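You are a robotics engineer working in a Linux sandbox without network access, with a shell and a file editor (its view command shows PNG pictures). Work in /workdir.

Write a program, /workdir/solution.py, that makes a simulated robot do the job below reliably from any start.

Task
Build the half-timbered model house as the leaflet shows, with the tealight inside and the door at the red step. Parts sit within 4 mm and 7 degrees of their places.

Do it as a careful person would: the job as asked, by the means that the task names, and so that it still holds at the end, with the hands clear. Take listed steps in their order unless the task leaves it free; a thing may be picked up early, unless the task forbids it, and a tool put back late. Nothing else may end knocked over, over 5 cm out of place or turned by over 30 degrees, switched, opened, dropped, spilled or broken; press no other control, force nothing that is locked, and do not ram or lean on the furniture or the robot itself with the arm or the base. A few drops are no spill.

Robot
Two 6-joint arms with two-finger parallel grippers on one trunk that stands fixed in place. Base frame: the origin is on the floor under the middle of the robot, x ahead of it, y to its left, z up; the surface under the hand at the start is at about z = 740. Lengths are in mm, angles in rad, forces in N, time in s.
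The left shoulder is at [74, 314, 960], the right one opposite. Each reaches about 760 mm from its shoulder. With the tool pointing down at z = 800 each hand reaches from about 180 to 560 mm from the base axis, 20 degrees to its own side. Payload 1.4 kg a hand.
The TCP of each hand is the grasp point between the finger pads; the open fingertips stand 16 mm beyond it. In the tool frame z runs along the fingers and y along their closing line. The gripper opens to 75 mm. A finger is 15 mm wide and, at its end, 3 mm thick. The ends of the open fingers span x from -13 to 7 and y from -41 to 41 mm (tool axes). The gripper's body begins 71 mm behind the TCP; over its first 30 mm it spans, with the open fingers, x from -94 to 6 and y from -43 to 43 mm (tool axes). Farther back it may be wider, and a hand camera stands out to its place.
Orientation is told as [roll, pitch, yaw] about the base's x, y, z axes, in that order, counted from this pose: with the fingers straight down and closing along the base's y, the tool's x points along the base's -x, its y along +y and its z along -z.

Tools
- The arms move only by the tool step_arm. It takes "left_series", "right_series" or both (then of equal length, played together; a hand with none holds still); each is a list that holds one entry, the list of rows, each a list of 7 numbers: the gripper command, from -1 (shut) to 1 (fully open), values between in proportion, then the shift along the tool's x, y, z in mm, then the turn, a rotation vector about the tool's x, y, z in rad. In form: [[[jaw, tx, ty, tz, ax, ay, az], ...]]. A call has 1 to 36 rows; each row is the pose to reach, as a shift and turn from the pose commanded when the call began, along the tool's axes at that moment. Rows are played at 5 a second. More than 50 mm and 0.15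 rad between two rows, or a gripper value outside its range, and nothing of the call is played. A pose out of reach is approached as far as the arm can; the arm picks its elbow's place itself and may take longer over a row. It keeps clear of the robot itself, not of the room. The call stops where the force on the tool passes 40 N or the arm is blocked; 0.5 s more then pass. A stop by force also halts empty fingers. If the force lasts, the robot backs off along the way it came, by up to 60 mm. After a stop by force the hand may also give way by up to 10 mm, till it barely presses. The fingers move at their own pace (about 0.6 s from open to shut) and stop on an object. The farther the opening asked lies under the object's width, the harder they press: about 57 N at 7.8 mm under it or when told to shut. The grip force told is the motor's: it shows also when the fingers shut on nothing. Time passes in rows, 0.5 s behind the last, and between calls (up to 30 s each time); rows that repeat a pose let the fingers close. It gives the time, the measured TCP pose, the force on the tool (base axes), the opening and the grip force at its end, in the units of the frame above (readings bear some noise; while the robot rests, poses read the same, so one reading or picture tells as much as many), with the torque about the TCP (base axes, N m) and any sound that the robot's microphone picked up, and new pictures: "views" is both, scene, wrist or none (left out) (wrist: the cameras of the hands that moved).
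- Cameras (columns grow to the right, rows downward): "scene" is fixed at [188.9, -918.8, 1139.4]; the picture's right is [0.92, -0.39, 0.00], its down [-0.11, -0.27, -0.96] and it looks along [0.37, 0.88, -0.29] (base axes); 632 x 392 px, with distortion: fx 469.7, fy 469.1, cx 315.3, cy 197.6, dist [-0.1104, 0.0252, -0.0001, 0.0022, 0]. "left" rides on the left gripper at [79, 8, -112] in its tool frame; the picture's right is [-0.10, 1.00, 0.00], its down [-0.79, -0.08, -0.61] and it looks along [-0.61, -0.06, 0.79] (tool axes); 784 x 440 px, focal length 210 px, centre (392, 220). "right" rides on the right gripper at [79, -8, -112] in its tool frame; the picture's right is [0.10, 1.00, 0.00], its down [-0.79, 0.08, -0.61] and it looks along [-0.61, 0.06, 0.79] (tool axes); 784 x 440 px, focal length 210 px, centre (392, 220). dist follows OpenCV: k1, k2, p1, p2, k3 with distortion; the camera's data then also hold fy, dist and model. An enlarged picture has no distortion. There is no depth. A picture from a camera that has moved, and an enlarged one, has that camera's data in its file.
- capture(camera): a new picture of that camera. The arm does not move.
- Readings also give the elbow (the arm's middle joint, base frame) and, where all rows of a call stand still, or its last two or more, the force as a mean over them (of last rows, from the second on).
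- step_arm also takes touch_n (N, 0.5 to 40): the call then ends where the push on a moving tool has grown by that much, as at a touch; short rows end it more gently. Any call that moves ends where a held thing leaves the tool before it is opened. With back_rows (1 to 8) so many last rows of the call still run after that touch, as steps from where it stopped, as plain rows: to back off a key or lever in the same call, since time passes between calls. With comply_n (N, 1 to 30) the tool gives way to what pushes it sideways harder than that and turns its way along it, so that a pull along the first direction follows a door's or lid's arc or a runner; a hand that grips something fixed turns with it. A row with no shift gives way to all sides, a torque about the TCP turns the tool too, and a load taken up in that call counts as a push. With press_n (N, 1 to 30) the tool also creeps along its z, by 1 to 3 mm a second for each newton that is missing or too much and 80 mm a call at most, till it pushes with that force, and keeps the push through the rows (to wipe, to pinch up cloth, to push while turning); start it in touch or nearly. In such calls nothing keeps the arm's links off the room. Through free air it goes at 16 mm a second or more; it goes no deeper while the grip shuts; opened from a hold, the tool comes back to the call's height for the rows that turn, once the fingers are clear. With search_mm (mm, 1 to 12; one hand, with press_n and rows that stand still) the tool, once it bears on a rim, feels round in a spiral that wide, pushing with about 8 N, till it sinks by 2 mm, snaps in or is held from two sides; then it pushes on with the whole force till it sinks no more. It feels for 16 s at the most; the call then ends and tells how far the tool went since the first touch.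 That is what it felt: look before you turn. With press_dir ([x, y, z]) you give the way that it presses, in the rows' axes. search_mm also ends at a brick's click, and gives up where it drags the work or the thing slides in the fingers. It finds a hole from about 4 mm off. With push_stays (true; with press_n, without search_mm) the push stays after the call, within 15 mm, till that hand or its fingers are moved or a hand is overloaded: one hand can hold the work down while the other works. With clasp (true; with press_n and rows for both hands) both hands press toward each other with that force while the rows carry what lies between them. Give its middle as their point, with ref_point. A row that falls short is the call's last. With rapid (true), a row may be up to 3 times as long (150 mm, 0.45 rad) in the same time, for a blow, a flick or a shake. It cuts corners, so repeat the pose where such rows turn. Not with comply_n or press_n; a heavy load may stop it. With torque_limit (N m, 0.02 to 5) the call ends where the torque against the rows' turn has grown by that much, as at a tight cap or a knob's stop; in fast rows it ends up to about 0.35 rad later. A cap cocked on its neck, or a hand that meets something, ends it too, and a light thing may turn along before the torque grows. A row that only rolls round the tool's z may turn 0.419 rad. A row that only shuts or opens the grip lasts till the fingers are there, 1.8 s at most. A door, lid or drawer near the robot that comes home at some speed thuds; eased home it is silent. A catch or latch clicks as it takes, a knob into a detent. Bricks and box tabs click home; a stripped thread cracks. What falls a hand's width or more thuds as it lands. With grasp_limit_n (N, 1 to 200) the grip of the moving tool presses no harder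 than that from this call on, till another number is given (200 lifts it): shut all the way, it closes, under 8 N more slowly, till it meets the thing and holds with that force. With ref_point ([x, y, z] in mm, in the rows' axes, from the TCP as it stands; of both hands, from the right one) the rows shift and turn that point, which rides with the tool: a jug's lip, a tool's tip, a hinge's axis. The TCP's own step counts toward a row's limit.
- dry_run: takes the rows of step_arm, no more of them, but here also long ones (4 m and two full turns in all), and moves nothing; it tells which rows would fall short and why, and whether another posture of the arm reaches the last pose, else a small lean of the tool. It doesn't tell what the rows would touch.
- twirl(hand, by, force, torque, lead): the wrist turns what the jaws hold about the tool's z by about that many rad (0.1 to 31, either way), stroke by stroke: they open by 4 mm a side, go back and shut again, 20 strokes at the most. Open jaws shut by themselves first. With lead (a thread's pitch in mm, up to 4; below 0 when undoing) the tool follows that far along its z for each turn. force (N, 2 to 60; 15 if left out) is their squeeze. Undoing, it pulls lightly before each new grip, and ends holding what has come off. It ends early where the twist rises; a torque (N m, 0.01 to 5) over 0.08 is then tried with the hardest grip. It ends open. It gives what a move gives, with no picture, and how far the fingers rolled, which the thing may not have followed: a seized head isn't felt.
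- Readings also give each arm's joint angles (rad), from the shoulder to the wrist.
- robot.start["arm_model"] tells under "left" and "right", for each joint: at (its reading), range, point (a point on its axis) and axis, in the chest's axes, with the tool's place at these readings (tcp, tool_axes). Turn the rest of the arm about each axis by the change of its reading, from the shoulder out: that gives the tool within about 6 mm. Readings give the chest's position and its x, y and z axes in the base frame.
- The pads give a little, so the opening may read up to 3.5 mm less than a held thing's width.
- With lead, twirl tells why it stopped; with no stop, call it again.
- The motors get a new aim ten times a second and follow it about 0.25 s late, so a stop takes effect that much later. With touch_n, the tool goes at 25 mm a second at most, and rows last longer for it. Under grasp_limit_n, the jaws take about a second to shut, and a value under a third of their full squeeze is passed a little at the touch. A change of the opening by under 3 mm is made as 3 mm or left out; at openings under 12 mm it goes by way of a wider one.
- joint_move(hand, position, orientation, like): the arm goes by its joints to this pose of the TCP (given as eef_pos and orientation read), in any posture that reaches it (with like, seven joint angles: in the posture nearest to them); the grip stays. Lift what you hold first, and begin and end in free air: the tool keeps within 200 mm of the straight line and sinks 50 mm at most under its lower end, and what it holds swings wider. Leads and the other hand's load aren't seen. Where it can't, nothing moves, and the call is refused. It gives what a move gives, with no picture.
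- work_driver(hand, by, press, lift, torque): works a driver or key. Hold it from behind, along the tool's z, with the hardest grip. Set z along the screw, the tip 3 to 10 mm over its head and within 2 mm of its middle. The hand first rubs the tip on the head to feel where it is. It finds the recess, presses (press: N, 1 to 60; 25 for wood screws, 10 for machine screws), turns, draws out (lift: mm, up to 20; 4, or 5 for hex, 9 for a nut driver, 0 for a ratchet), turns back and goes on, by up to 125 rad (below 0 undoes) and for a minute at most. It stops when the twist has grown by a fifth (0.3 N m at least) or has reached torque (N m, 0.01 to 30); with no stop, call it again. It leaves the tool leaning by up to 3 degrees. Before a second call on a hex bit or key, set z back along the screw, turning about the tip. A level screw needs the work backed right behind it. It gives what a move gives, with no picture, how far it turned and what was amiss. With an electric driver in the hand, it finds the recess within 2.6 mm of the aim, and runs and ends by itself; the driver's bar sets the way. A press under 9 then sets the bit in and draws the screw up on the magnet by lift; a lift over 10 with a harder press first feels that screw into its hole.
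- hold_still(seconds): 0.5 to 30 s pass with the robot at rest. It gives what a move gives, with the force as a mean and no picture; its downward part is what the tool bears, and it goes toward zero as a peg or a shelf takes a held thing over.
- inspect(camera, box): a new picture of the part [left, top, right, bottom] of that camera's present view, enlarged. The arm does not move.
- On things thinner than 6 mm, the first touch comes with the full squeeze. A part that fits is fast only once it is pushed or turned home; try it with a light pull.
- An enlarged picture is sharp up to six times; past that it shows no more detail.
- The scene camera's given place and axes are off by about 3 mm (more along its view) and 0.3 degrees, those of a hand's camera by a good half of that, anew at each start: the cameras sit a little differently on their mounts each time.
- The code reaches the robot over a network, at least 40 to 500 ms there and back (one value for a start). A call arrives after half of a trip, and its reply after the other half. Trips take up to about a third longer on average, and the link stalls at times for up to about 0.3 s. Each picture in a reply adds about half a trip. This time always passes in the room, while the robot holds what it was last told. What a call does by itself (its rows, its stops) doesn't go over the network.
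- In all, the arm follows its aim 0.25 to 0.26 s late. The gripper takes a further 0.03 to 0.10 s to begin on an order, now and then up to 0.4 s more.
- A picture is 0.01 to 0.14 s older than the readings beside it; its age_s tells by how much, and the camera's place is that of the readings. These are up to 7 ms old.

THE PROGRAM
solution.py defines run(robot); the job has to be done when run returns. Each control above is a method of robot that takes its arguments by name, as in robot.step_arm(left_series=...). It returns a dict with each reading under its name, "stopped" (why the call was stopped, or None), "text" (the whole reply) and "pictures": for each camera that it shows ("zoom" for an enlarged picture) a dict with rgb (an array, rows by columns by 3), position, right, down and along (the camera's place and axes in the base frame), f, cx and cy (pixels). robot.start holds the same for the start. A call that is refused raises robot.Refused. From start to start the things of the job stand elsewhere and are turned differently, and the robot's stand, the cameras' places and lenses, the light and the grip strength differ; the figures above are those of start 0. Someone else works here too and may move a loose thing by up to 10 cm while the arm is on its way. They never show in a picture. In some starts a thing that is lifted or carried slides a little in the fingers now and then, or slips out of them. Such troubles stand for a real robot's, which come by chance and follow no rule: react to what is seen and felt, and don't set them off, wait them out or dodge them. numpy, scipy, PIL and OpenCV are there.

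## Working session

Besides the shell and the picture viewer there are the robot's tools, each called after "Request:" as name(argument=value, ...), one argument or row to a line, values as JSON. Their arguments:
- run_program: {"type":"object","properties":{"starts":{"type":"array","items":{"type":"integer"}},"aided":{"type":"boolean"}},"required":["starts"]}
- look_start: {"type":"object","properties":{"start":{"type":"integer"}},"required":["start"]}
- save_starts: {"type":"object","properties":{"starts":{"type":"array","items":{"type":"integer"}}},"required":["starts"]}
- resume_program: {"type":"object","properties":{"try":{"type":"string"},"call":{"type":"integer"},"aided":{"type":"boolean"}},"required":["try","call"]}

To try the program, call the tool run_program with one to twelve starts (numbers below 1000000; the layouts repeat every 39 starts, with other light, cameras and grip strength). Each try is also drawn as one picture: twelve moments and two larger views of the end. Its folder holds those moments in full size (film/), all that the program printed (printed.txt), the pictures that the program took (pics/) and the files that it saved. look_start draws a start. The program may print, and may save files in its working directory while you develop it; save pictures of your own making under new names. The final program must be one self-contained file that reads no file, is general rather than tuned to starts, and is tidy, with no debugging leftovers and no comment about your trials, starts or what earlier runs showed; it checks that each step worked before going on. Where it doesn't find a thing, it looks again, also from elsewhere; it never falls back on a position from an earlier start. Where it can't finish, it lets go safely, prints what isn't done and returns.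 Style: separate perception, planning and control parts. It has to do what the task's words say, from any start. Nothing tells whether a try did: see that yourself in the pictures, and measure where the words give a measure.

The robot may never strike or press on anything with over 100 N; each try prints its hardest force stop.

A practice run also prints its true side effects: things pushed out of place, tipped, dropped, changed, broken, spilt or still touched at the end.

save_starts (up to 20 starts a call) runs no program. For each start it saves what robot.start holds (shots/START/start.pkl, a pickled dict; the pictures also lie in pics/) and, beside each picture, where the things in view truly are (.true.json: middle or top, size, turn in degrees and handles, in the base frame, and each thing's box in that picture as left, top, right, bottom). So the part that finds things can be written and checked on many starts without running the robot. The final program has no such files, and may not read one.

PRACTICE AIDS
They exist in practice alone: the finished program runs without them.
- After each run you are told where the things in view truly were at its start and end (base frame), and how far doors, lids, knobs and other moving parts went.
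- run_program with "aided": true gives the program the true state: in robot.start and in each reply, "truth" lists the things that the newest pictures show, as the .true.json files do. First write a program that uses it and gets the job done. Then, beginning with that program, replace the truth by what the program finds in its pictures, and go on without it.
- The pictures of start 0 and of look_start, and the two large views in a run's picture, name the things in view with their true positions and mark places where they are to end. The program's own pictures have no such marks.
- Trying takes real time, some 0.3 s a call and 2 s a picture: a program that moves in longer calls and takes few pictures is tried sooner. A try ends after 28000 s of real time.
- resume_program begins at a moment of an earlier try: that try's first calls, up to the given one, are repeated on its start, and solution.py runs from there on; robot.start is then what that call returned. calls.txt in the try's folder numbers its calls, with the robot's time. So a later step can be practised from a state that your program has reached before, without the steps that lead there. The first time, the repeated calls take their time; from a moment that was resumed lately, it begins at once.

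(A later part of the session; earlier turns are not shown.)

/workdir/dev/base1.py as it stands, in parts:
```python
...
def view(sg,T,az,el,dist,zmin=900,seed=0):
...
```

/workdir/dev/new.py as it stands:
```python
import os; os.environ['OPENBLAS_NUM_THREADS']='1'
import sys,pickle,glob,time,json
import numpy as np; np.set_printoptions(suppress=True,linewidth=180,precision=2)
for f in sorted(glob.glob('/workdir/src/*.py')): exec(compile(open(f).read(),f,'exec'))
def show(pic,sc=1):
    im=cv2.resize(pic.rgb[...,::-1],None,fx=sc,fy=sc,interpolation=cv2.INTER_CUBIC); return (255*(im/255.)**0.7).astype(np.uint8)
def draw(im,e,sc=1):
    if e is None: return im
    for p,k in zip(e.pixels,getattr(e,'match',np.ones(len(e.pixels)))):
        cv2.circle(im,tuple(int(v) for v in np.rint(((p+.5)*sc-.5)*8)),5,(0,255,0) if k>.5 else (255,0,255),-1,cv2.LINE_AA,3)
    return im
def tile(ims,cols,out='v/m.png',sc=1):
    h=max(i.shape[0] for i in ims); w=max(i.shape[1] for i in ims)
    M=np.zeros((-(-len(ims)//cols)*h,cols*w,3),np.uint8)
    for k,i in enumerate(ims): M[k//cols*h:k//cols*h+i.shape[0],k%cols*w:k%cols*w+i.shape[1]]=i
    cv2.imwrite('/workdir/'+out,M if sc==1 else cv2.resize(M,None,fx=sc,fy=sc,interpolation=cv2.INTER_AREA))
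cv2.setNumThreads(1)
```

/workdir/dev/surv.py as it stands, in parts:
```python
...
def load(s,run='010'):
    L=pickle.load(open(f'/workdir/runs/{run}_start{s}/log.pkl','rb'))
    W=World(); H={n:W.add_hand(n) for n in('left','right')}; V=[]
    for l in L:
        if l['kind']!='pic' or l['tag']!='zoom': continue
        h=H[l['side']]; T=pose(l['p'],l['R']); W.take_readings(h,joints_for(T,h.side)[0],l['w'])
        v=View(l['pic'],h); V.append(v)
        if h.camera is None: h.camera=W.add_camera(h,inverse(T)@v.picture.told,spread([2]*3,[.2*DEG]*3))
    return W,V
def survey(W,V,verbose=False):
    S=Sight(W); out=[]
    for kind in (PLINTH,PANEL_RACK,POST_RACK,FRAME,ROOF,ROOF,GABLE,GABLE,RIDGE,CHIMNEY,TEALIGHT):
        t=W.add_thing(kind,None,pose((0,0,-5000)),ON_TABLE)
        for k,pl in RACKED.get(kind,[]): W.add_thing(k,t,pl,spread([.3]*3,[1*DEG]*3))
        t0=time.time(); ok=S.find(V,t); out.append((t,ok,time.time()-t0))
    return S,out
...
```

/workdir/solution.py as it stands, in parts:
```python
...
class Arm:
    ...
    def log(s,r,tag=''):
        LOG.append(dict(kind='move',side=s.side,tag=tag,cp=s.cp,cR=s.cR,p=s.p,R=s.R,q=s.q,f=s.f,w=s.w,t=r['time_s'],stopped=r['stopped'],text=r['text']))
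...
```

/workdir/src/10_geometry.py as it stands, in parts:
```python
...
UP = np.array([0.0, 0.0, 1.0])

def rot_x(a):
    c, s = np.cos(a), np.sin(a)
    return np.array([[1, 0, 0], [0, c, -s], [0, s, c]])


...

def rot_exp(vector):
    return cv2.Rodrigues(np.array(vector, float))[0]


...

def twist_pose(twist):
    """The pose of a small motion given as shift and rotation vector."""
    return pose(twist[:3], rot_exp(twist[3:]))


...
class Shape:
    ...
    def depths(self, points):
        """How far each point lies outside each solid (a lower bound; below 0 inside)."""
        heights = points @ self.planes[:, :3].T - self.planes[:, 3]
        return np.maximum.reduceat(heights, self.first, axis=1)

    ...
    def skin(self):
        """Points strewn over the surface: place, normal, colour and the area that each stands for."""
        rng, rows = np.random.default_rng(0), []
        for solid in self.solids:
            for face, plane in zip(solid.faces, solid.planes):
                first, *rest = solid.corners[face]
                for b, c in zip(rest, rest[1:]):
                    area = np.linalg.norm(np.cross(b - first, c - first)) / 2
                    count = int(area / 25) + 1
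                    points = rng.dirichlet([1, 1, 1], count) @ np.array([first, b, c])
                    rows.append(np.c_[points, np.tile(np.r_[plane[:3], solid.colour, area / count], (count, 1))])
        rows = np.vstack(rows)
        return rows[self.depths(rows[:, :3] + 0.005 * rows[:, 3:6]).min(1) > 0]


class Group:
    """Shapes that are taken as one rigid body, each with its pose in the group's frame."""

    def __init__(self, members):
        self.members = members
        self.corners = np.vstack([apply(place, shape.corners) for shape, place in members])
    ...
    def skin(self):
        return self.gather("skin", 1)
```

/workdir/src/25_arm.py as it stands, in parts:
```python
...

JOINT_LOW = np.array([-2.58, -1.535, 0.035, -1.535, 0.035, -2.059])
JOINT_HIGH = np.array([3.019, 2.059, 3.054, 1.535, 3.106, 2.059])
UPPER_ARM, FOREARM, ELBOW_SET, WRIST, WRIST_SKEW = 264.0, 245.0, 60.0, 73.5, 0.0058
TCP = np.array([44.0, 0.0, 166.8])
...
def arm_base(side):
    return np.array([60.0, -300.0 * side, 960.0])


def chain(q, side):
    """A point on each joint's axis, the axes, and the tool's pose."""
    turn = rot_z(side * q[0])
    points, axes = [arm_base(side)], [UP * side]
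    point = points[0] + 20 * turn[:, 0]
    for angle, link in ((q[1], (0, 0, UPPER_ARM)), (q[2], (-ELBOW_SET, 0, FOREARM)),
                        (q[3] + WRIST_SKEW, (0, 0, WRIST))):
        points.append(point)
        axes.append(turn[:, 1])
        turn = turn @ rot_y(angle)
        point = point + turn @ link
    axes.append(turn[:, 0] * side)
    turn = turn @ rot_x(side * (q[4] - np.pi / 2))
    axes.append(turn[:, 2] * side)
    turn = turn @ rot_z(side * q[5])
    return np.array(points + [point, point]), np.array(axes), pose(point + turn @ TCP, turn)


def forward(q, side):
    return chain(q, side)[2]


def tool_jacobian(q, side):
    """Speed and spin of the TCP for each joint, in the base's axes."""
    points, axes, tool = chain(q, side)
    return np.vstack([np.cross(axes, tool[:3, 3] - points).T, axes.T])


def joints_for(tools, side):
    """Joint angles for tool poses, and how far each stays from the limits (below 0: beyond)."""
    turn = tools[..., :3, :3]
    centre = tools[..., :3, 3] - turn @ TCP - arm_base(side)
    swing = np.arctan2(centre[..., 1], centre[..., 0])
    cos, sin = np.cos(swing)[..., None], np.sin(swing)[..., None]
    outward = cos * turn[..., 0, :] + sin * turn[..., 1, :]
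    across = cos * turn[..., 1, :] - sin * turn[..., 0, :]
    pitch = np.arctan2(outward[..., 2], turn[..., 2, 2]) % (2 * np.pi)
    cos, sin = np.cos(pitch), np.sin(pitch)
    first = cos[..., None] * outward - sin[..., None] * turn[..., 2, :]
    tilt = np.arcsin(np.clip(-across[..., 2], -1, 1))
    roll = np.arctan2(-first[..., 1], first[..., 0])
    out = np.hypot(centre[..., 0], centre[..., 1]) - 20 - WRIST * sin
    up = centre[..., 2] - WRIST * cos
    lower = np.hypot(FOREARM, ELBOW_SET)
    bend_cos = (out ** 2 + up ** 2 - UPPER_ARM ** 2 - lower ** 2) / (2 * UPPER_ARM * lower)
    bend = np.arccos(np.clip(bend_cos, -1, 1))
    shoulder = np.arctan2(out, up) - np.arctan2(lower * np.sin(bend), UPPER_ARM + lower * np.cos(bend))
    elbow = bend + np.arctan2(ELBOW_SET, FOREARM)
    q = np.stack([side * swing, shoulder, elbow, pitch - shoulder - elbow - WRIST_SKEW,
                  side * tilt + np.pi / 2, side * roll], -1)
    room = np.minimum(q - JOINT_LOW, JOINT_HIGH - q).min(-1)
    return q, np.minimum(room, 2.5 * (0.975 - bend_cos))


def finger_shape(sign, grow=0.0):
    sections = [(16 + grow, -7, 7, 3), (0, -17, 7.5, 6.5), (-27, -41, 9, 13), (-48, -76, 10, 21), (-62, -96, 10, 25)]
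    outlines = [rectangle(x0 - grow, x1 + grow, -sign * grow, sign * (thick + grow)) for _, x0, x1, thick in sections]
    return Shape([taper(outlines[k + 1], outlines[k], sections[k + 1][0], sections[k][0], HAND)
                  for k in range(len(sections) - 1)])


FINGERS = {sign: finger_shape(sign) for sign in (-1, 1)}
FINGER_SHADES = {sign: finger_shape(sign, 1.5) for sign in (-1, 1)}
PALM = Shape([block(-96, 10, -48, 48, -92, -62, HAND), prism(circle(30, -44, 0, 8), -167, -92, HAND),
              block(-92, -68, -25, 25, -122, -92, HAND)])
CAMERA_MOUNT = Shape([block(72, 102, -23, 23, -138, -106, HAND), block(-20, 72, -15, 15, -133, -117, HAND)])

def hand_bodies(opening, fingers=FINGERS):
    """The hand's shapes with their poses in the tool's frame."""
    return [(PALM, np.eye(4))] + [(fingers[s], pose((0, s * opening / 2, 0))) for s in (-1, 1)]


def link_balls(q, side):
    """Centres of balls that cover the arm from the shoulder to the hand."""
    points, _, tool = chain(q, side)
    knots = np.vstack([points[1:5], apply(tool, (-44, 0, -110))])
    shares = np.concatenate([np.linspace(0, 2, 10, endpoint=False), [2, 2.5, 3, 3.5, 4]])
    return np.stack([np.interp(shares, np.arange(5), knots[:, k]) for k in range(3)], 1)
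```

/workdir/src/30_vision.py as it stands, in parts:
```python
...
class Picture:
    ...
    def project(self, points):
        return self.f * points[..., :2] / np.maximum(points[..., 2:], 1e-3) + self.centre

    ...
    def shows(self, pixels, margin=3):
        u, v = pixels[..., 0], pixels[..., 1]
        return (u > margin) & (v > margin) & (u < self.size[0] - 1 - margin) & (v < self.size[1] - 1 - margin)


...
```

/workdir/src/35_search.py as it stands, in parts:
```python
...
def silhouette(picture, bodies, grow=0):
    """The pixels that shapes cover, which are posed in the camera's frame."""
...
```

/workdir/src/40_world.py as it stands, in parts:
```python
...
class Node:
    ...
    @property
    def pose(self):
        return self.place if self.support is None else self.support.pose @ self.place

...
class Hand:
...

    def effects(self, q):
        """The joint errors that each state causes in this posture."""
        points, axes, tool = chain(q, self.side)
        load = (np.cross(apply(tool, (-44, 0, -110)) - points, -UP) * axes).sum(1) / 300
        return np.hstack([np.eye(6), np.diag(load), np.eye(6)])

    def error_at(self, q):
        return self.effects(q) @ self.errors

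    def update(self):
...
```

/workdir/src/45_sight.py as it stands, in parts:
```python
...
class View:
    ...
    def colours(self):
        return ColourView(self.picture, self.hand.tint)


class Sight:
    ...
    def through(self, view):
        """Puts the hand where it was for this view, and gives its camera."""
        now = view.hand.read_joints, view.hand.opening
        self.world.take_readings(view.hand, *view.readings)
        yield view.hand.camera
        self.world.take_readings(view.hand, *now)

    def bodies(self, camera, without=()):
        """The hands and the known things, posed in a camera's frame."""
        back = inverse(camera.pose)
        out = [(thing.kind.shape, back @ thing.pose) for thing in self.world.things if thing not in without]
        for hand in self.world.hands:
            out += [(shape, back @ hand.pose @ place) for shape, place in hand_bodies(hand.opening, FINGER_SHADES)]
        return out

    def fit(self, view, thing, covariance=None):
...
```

View /workdir/v/m.png

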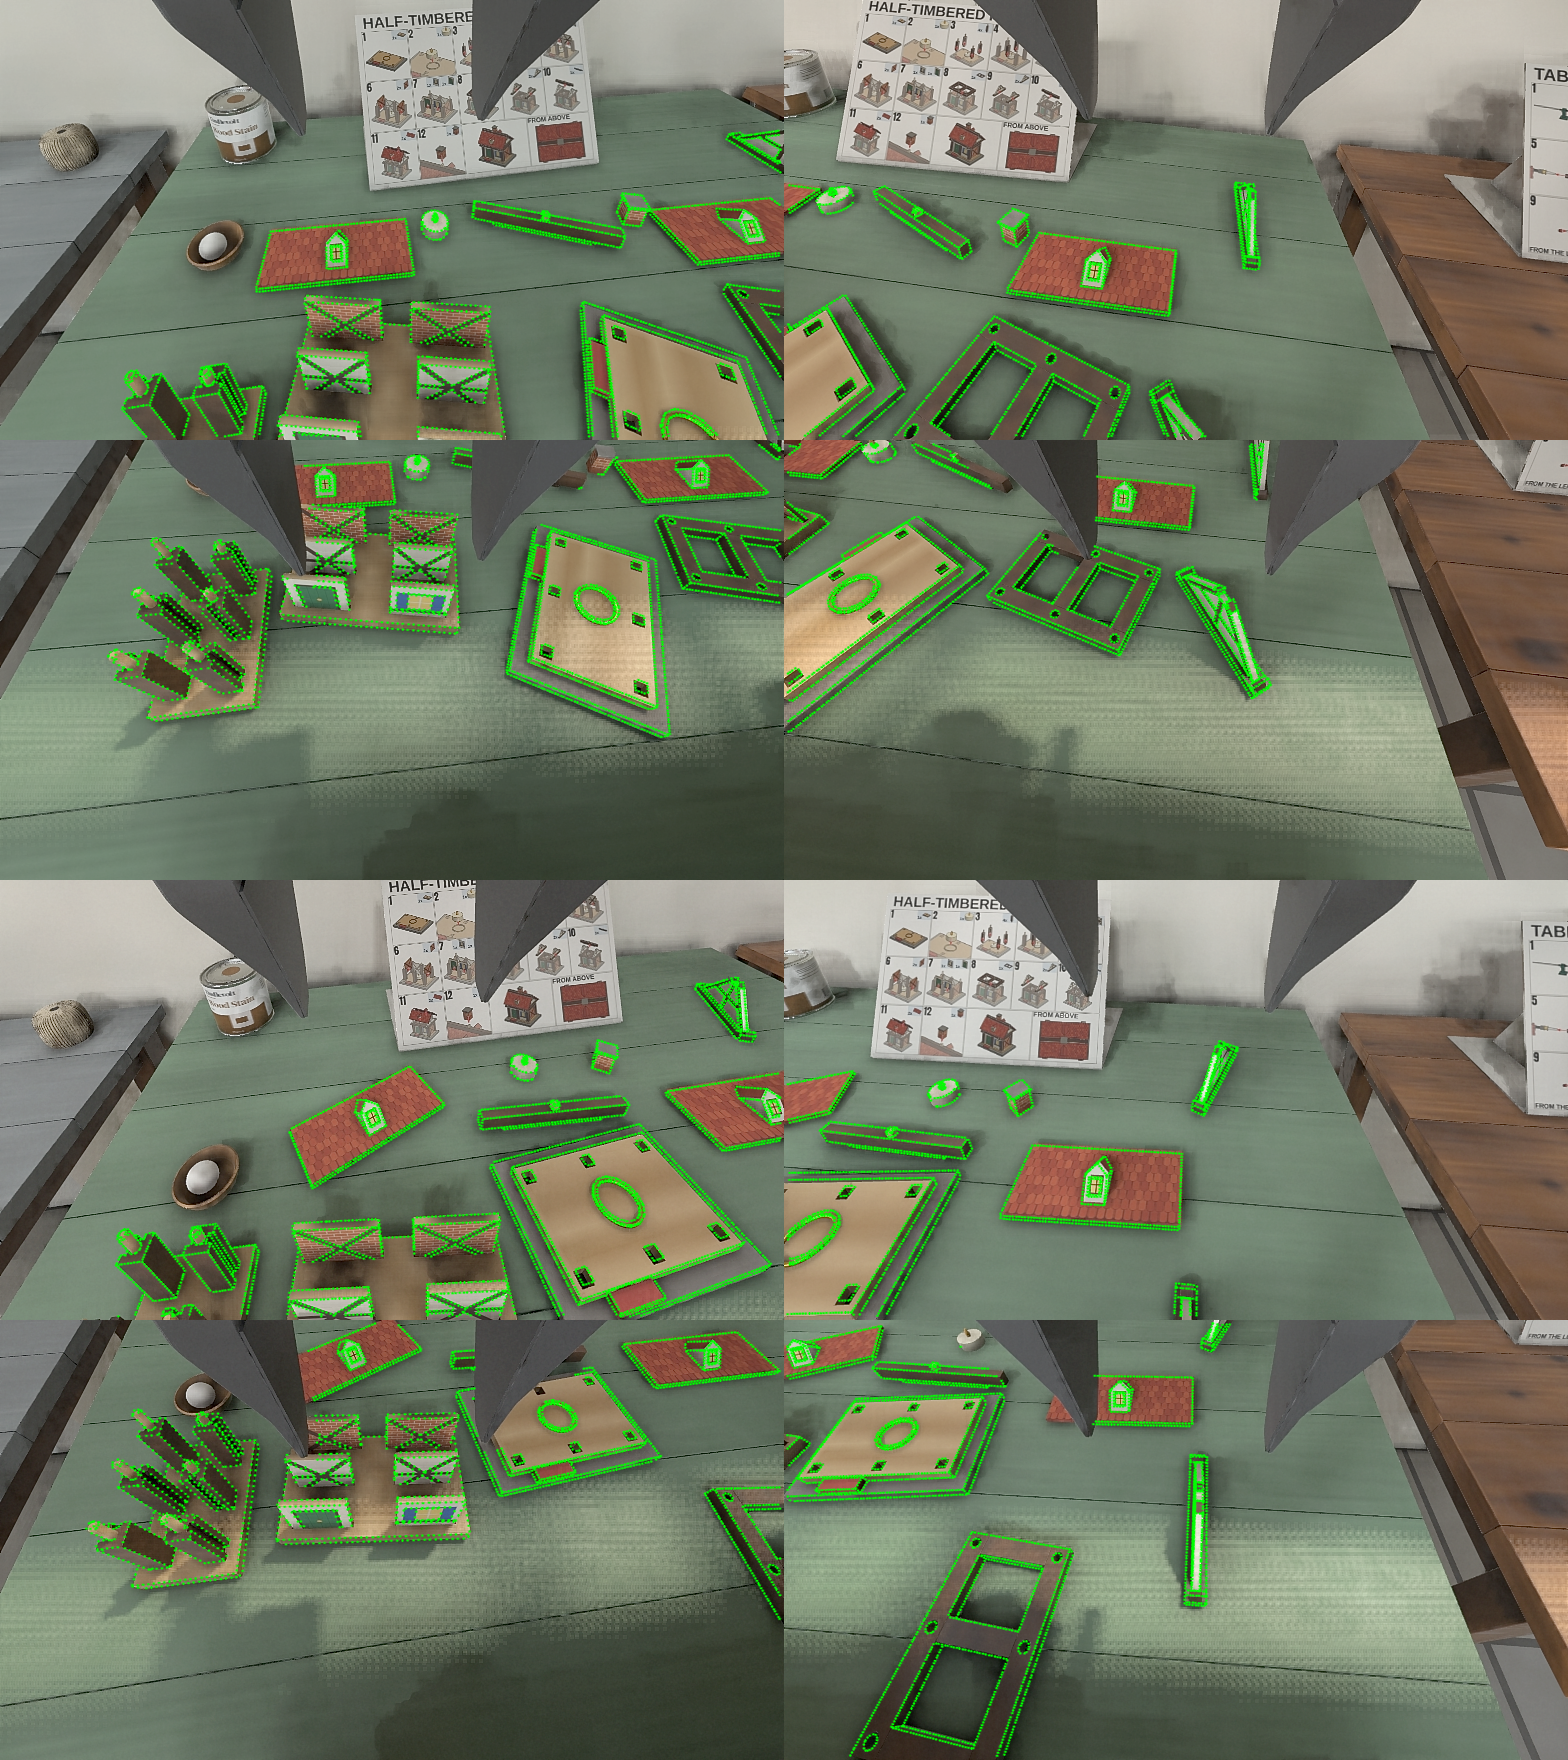

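```bash
cd /workdir; python3 - <<'E'
import pickle,numpy as np
S=pickle.load(open('shots/0/start.pkl','rb'))
print({k:v for k,v in S.items() if k not in('pictures','text','arm_model','truth')})
print({k:v for k,v in S['pictures']['left'].items() if k!='rgb'})
L=pickle.load(open('runs/010_start0/log.pkl','rb'))
for l in L[:4]:
    print({k:(v if k!='pic' else {a:b for a,b in v.items() if a!='rgb'}) for k,v in l.items() if k not in('truth','cR','R')})
E
sed -n '/^def run/,$p' runs/010_start0/solution.py
```

```text
{'stopped': None, 'time_s': 0.0, 'left_eef_pos': [219.5, 513.4, 1001.5], 'left_orientation': [0.014, 0.002, 0.005], 'left_force': [-0.2, -0.3, 0.2], 'left_moment': [0.04, 0.0, -0.02], 'left_width': 75.1, 'left_grasp_force': 0.0, 'left_joint angles': [-0.803, 0.082, 0.0, 1.656, 1.396, 1.583, -0.798], 'left_elbow': [89.2, 329.8, 1222.9], 'right_eef_pos': [267.2, -48.4, 962.1], 'right_orientation': [0.007, 0.004, 0.005], 'right_force': [-0.6, 0.8, -0.4], 'right_moment': [0.0, -0.02, -0.01], 'right_width': 75.1, 'right_grasp_force': 0.0, 'right_joint angles': [0.782, 0.319, 0.0, 1.525, 1.295, 1.562, 0.777], 'right_elbow': [133.1, -226.9, 1210.9], 'chest position': [-0.0, -0.0, 960.0], 'chest axes': [[1.0, 0.0004, 0.0], [-0.0004, 1.0, 0.0], [0.0, 0.0, 1.0]]}
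{'position': array([ 141.1,  519.2, 1114.4]), 'right': array([0.0926, 0.9956, 0.0136]), 'down': array([ 0.7889, -0.0818,  0.609 ]), 'along': array([ 0.6074, -0.0456, -0.793 ]), 'f': 210.1, 'cx': 392.0, 'cy': 220.0, 'age_s': 0.019}
{'kind': 'move', 'side': 'left', 'tag': '', 'cp': array([ 330.,  300., 1010.]), 'p': array([ 329.9,  300.5, 1009.2]), 'q': array([0.   , 0.161, 1.534, 1.442, 1.573, 0.   ]), 'f': array([-1.6,  0.7, -1.9]), 'w': 75.1, 't': 3.1, 'stopped': None, 'text': "time_s: 3.1\nleft_eef_pos: [329.9, 300.5, 1009.2]\nleft_orientation: [0.002, -0.005, 0.0]\nleft_force: [-1.6, 0.7, -1.9]\nleft_mean force: [-2.79, 0.37, -2.15]\nleft_moment: [-0.03, -0.05, -0.04]\nleft_width: 75.1\nleft_grasp_force: 0.1\nleft_joint angles: [0.0, 0.161, 0.0, 1.534, 1.442, 1.573, 0.0]\nleft_elbow: [122.2, 300.0, 1221.0]\nright_eef_pos: [328.5, -299.5, 1009.1]\nright_orientation: [-0.003, -0.005, -0.009]\nright_force: [-1.7, -0.3, -0.6]\nright_mean force: [-2.63, -0.16, -1.96]\nright_moment: [-0.02, 0.02, 0.01]\nright_width: 75.1\nright_grasp_force: 0.0\nright_joint angles: [0.002, 0.155, 0.0, 1.541, 1.44, 1.574, 0.01]\nright_elbow: [120.8, -300.1, 1220.8]\nleft joints allow a turn about the tool's z of: [2.094, -2.094]\nright joints allow a turn about the tool's z of: [2.094, -2.094]\nchest position: [-0.0, -0.0, 960.0]\nchest axes: [[1.0, 0.0, 0.0], [0.0, 1.0, 0.0], [0.0, 0.0, 1.0]]"}
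{'kind': 'move', 'side': 'right', 'tag': '', 'cp': array([ 330., -300., 1010.]), 'p': array([ 328.5, -299.5, 1009.1]), 'q': array([0.002, 0.155, 1.541, 1.44 , 1.574, 0.01 ]), 'f': array([-1.7, -0.3, -0.6]), 'w': 75.1, 't': 3.1, 'stopped': None, 'text': "time_s: 3.1\nleft_eef_pos: [329.9, 300.5, 1009.2]\nleft_orientation: [0.002, -0.005, 0.0]\nleft_force: [-1.6, 0.7, -1.9]\nleft_mean force: [-2.79, 0.37, -2.15]\nleft_moment: [-0.03, -0.05, -0.04]\nleft_width: 75.1\nleft_grasp_force: 0.1\nleft_joint angles: [0.0, 0.161, 0.0, 1.534, 1.442, 1.573, 0.0]\nleft_elbow: [122.2, 300.0, 1221.0]\nright_eef_pos: [328.5, -299.5, 1009.1]\nright_orientation: [-0.003, -0.005, -0.009]\nright_force: [-1.7, -0.3, -0.6]\nright_mean force: [-2.63, -0.16, -1.96]\nright_moment: [-0.02, 0.02, 0.01]\nright_width: 75.1\nright_grasp_force: 0.0\nright_joint angles: [0.002, 0.155, 0.0, 1.541, 1.44, 1.574, 0.01]\nright_elbow: [120.8, -300.1, 1220.8]\nleft joints allow a turn about the tool's z of: [2.094, -2.094]\nright joints allow a turn about the tool's z of: [2.094, -2.094]\nchest position: [-0.0, -0.0, 960.0]\nchest axes: [[1.0, 0.0, 0.0], [0.0, 1.0, 0.0], [0.0, 0.0, 1.0]]"}
{'kind': 'pic', 'side': 'left', 'tag': 'zoom', 'box': [152, 0, 632, 270], 'pic': {'position': array([ 250.6,  307.9, 1121.5]), 'right': array([0.0988, 0.9951, 0.002 ]), 'down': array([ 0.7837, -0.079 ,  0.6161]), 'along': array([ 0.6132, -0.0593, -0.7877]), 'f': 342.4, 'cx': 392.0, 'cy': 358.5, 'age_s': 0.043}, 'p': array([ 329.9,  300.5, 1009.2]), 'q': array([0.   , 0.161, 1.534, 1.442, 1.573, 0.   ]), 'w': 75.1}
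{'kind': 'pic', 'side': 'right', 'tag': 'zoom', 'box': [152, 0, 632, 270], 'pic': {'position': array([ 248.6, -306. , 1121.3]), 'right': array([-0.0879,  0.9961, -0.0038]), 'down': array([0.7847, 0.0717, 0.6158]), 'along': array([ 0.6137,  0.0512, -0.7879]), 'f': 342.4, 'cx': 392.0, 'cy': 358.5, 'age_s': 0.025}, 'p': array([ 328.5, -299.5, 1009.1]), 'q': array([0.002, 0.155, 1.541, 1.44 , 1.574, 0.01 ]), 'w': 75.1}
def run(robot):
    arms=[Arm(robot,'left'),Arm(robot,'right')]
    for lean,r,z in((0,270,1010),(25,370,1105)):
        rows={}
        for a in arms:
            R=Ry(-np.radians(lean))@R0; p=np.array([60+r,-300.*a.sg,z]); n=12
            v=Rot.from_matrix(a.cR.T@R).as_rotvec()
            rows[a.side+'_series']=[[[1.0,*map(float,a.cR.T@(p-a.cp)*min(1,k/(n-2))),*map(float,v*min(1,k/(n-2)))] for k in range(1,n+1)]]
            a.cp,a.cR=p,R
        r=robot.step_arm(**rows)
        for a in arms: a.upd(r); a.log(r)
        for a in arms:
            a.snap([152,0,632,270],'zoom')
        if lean==0:
            for a in arms: a.snap(None,'full')
    savelog()
```

```bash
cd /workdir; df -h . | tail -1; python3 - <<'E'
import re
p='src/10_geometry.py'; s=open(p).read()
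a=s.index('def rot_x'); b=s.index('def rot_exp')
s=s[:a]+'''def rot_about(axis, angle):
    i, j = (axis + 1) % 3, (axis + 2) % 3
    out = np.zeros(np.shape(angle) + (3, 3))
    out[..., axis, axis] = 1
    out[..., i, i] = out[..., j, j] = np.cos(angle)
    out[..., j, i] = np.sin(angle)
    out[..., i, j] = -out[..., j, i]
    return out


rot_x, rot_y, rot_z = (functools.partial(rot_about, axis) for axis in range(3))


'''+s[b:]
a=s.index('def pose('); b=s.index('def twist_pose')
s=s[:a]+'''def pose(position=(0, 0, 0), rotation=np.eye(3)):
    """One pose, or a stack of them; most functions here take either."""
    out = np.zeros(np.broadcast_shapes(np.shape(position)[:-1], rotation.shape[:-2]) + (4, 4))
    out[..., :3, :3], out[..., :3, 3], out[..., 3, 3] = rotation, position, 1
    return out


def flat_pose(x, y, z, yaw):
    return pose((x, y, z), rot_z(yaw))


def inverse(t):
    back = np.swapaxes(t[..., :3, :3], -1, -2)
    return pose(-(back @ t[..., :3, 3:])[..., 0], back)


def apply(t, points):
    moved = np.asarray(points, float) @ np.swapaxes(t[..., :3, :3], -1, -2)
    return moved + (t[..., None, :3, 3] if np.ndim(points) > 1 else t[..., :3, 3])


def shifted(t, offset):
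    return pose(t[..., :3, 3] + offset, t[..., :3, :3])


def turned_about(t, point, rotation):
    return pose(point, rotation) @ shifted(t, -np.asarray(point))


'''+s[b:]
s=s.replace('''        return rows[self.depths(rows[:, :3] + 0.005 * rows[:, 3:6]).min(1) > 0]
''','''        return rows[self.depths(rows[:, :3] + 0.005 * rows[:, 3:6]).min(1) > 0]

    @functools.cached_property
    def cover(self):
        """A few points that stand for the whole surface."""
        points = np.vstack([self.corners, self.probes, self.skin[:, :3]])
        return points[np.unique(np.floor(points / 16), axis=0, return_index=True)[1]]
''')
open(p,'w').write(s)

p='src/25_arm.py'; s=open(p).read()
s=s.replace("JOINT_LOW = np.array([-2.58, -1.535, 0.035, -1.535, 0.035, -2.059])\nJOINT_HIGH = np.array([3.019, 2.059, 3.054, 1.535, 3.106, 2.059])",
"JOINT_LOW = np.array([-1.7, -0.9, 0.44, -1.52, 0.3, -2.04])\nJOINT_HIGH = np.array([1.7, 1.9, 2.7, 1.52, 2.84, 2.04])")
a=s.index('def chain'); b=s.index('def tool_jacobian')
s=s[:a]+'''def chain(q, side):
    """A point on each joint's axis, the axes, and the tool's pose."""
    turn = rot_z(side * q[..., 0])
    points, axes = [arm_base(side) + 0 * turn[..., 0]], [side * turn[..., 2]]
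    point = points[0] + 20 * turn[..., 0]
    for angle, link in ((q[..., 1], (0, 0, UPPER_ARM)), (q[..., 2], (-ELBOW_SET, 0, FOREARM)),
                        (q[..., 3] + WRIST_SKEW, (0, 0, WRIST))):
        points.append(point)
        axes.append(turn[..., 1])
        turn = turn @ rot_y(angle)
        point = point + turn @ link
    axes.append(side * turn[..., 0])
    turn = turn @ rot_x(side * (q[..., 4] - np.pi / 2))
    axes.append(side * turn[..., 2])
    turn = turn @ rot_z(side * q[..., 5])
    return np.stack(points + [point, point], -2), np.stack(axes, -2), pose(point + turn @ TCP, turn)


def forward(q, side):
    return chain(q, side)[2]


'''+s[b:]
s=s.replace('"""Joint angles for tool poses, and how far each stays from the limits (below 0: beyond)."""','"""Joint angles for tool poses; a pose out of reach gets a straight elbow."""')
a=s.index('    q = np.stack([side * swing'); b=s.index('def finger_shape')
s=s[:a]+'''    return np.stack([side * swing, shoulder, elbow, pitch - shoulder - elbow - WRIST_SKEW,
                     side * tilt + np.pi / 2, side * roll], -1)


def joint_room(q):
    """How far the joints stay from the limits that they work well within (below 0: beyond)."""
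    return np.minimum(q - JOINT_LOW, JOINT_HIGH - q).min(-1)


'''+s[b:]
a=s.index('def hand_bodies')
s=s[:a]+'''def hand_bodies(opening, fingers=FINGERS):
    """The hand's shapes with their poses in the tool's frame; the fingers come first."""
    return [(fingers[s], pose((0, s * opening / 2, 0))) for s in (-1, 1)] + [(PALM, np.eye(4)), (CAMERA_MOUNT, np.eye(4))]


def link_balls(points):
    """Centres of balls that cover the arm between its joints, from the shoulder to the wrist."""
    shares = np.r_[np.arange(0, 2, 0.2), 2, 2.5, 3]
    return np.maximum(1 - np.abs(shares[:, None] - np.arange(4)), 0) @ points[..., 1:5, :]
'''
open(p,'w').write(s)

p='src/40_world.py'; s=open(p).read()
s=s.replace('''        load = (np.cross(apply(tool, (-44, 0, -110)) - points, -UP) * axes).sum(1) / 300
        return np.hstack([np.eye(6), np.diag(load), np.eye(6)])

    def error_at(self, q):
        return self.effects(q) @ self.errors
''','''        return np.hstack([np.eye(6), np.diag(self.loads(q)), np.eye(6)])

    def error_at(self, q):
        return self.errors[:6] + self.loads(q) * self.errors[6:12] + self.errors[12:]

    def reading_for(self, q):
        """What the joints read when they truly stand at these angles."""
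        return q - self.error_at(q - self.error_at(q))
''').replace('''    def effects(self, q):
        """The joint errors that each state causes in this posture."""
        points, axes, tool = chain(q, self.side)
''','''    def loads(self, q):
        """The lever that the hand's weight has on each joint, in 300 mm."""
        points, axes, tool = chain(q, self.side)
        arms = apply(tool, (-44, 0, -110))[..., None, :] - points
        return (arms[..., 0] * axes[..., 1] - arms[..., 1] * axes[..., 0]) / 300

    def effects(self, q):
        """The joint errors that each state causes in this posture."""
''')
open(p,'w').write(s)
p='src/45_sight.py'; s=open(p).read()
s=s.replace('''            out += [(shape, back @ hand.pose @ place) for shape, place in hand_bodies(hand.opening, FINGER_SHADES)]
''','''            out += [(shape, back @ hand.pose @ place) for shape, place in hand_bodies(hand.opening, FINGER_SHADES)
                    if shape is not CAMERA_MOUNT or camera is not hand.camera]
''')
open(p,'w').write(s)
E
sed -i 's/joints_for(T,h.side)\[0\]/joints_for(T,h.side)/' dev/surv.py
cat > src/47_ground.py <<'E'
# ======================================================================
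# Perception: where the table is, and what stands on it apart from the kit
# ======================================================================

CELL = 5.0
MAP_LOW = np.array([-300.0, -1000.0])
MAP_SIZE = np.array([280, 400])
MAP_POINTS = MAP_LOW + CELL * (np.stack(np.indices(MAP_SIZE), -1) + 0.5)
FAR_SIDE = 680.0  # beyond this, what isn't seen to be clear counts as taken


def cells_of(points):
    return np.clip(((points[..., :2] - MAP_LOW) / CELL).astype(int), 0, MAP_SIZE - 1)


def look_up(field, points):
    cells = cells_of(points)
    return field[cells[..., 0], cells[..., 1]]


def disc(radius):
    return cv2.getStructuringElement(cv2.MORPH_ELLIPSE, (2 * round(radius / CELL) + 1,) * 2)


def distance_within(mask):
    """How far each cell of a mask lies from the nearest one outside it."""
    return CELL * cv2.distanceTransform(np.uint8(mask), cv2.DIST_L2, 5)


class Ground:
    """The table's outline, and the heights that foreign things on it may have."""

    def __init__(self, sight, views):
        self.outlooks = [self.outlook(sight, view) for view in views]
        clear = self.seen_through(MAP_POINTS, TABLE_Z)
        _, patches, stats, _ = cv2.connectedComponentsWithStats(cv2.erode(np.uint8(clear), disc(15)))
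        table = np.argwhere(np.isin(patches, 1 + np.flatnonzero(stats[1:, 4] > 0.2 * stats[1:, 4].max())))
        outline = cv2.fillConvexPoly(np.zeros(MAP_SIZE, np.uint8), cv2.convexHull(np.int32(table[:, ::-1])), 1)
        self.inland = distance_within(outline)

        foreign = ~clear & ((outline > 0) | (MAP_POINTS[..., 0] > FAR_SIDE))
        foreign = cv2.morphologyEx(np.uint8(foreign), cv2.MORPH_OPEN, disc(10)) > 0
        heights = np.minimum(30 + 2.5 * distance_within(foreign), 350)[foreign]
        for level in np.arange(15, 350, 15):
            heights[self.seen_through(MAP_POINTS[foreign], TABLE_Z + level) & (heights > level)] = level
        self.heights = np.full(MAP_SIZE, TABLE_Z, np.float32)
        self.heights[foreign] += heights

    @staticmethod
    def outlook(sight, view):
        """The pixels that show bare table or a known thing."""
        with sight.through(view) as camera:
            hands = sight.bodies(camera, sight.world.things)
            known = silhouette(view.picture, sight.bodies(camera), 6)
            return view.picture, inverse(camera.pose), (view.colours.bare | known) & ~silhouette(view.picture, hands, 8)

    def seen_through(self, positions, height):
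        free = np.zeros(positions.shape[:-1], bool)
        for picture, back, open_pixels in self.outlooks:
            pixels = picture.project(apply(back, np.insert(positions, 2, height, -1)))
            inside = picture.shows(pixels, 0)
            columns, rows = np.rint(pixels[inside]).astype(int).T
            free[inside] |= open_pixels[rows, columns]
        return free
E
cat > /tmp/a.py <<'E'
exec(open('/workdir/dev/surv.py').read().split("if __name__")[0])
ims=[]
for s in map(int,sys.argv[1:]):
    W,V=load(s); S,out=survey(W,V); t0=time.time(); G=Ground(S,V); print(time.time()-t0,[o[1] for o in out])
    im=np.zeros((*MAP_SIZE,3),np.uint8); im[G.inland>0]=(0,80,0); h=G.heights-740; im[h>0]=np.c_[np.minimum(h[h>0]*2,255),h[h>0]*0+60,np.minimum(100+h[h>0],255)]
    for t in W.things:
        cv2.polylines(im,[cv2.convexHull(np.int32(cells_of(apply(t.pose,t.kind.hull.corners))[:,::-1]))],True,(255,255,255))
    ims.append(im[::-1,::-1])
tile(ims,3)
E
python3 /tmp/a.py 0 2 3 4 9 10
```

```text
/dev/vda        252G  2.1G   80G   3% /
0.252622127532959 [True, True, True, True, True, True, True, True, True, True, True]
0.2127685546875 [True, True, True, True, True, True, True, True, True, True, True]
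0.17365813255310059 [True, True, True, True, True, True, True, True, True, True, True]
0.2638542652130127 [True, True, True, True, True, True, True, True, True, True, True]
0.22376370429992676 [True, True, True, True, True, True, True, True, True, True, True]
0.22152447700500488 [True, True, True, True, True, True, True, True, True, True, True]
```

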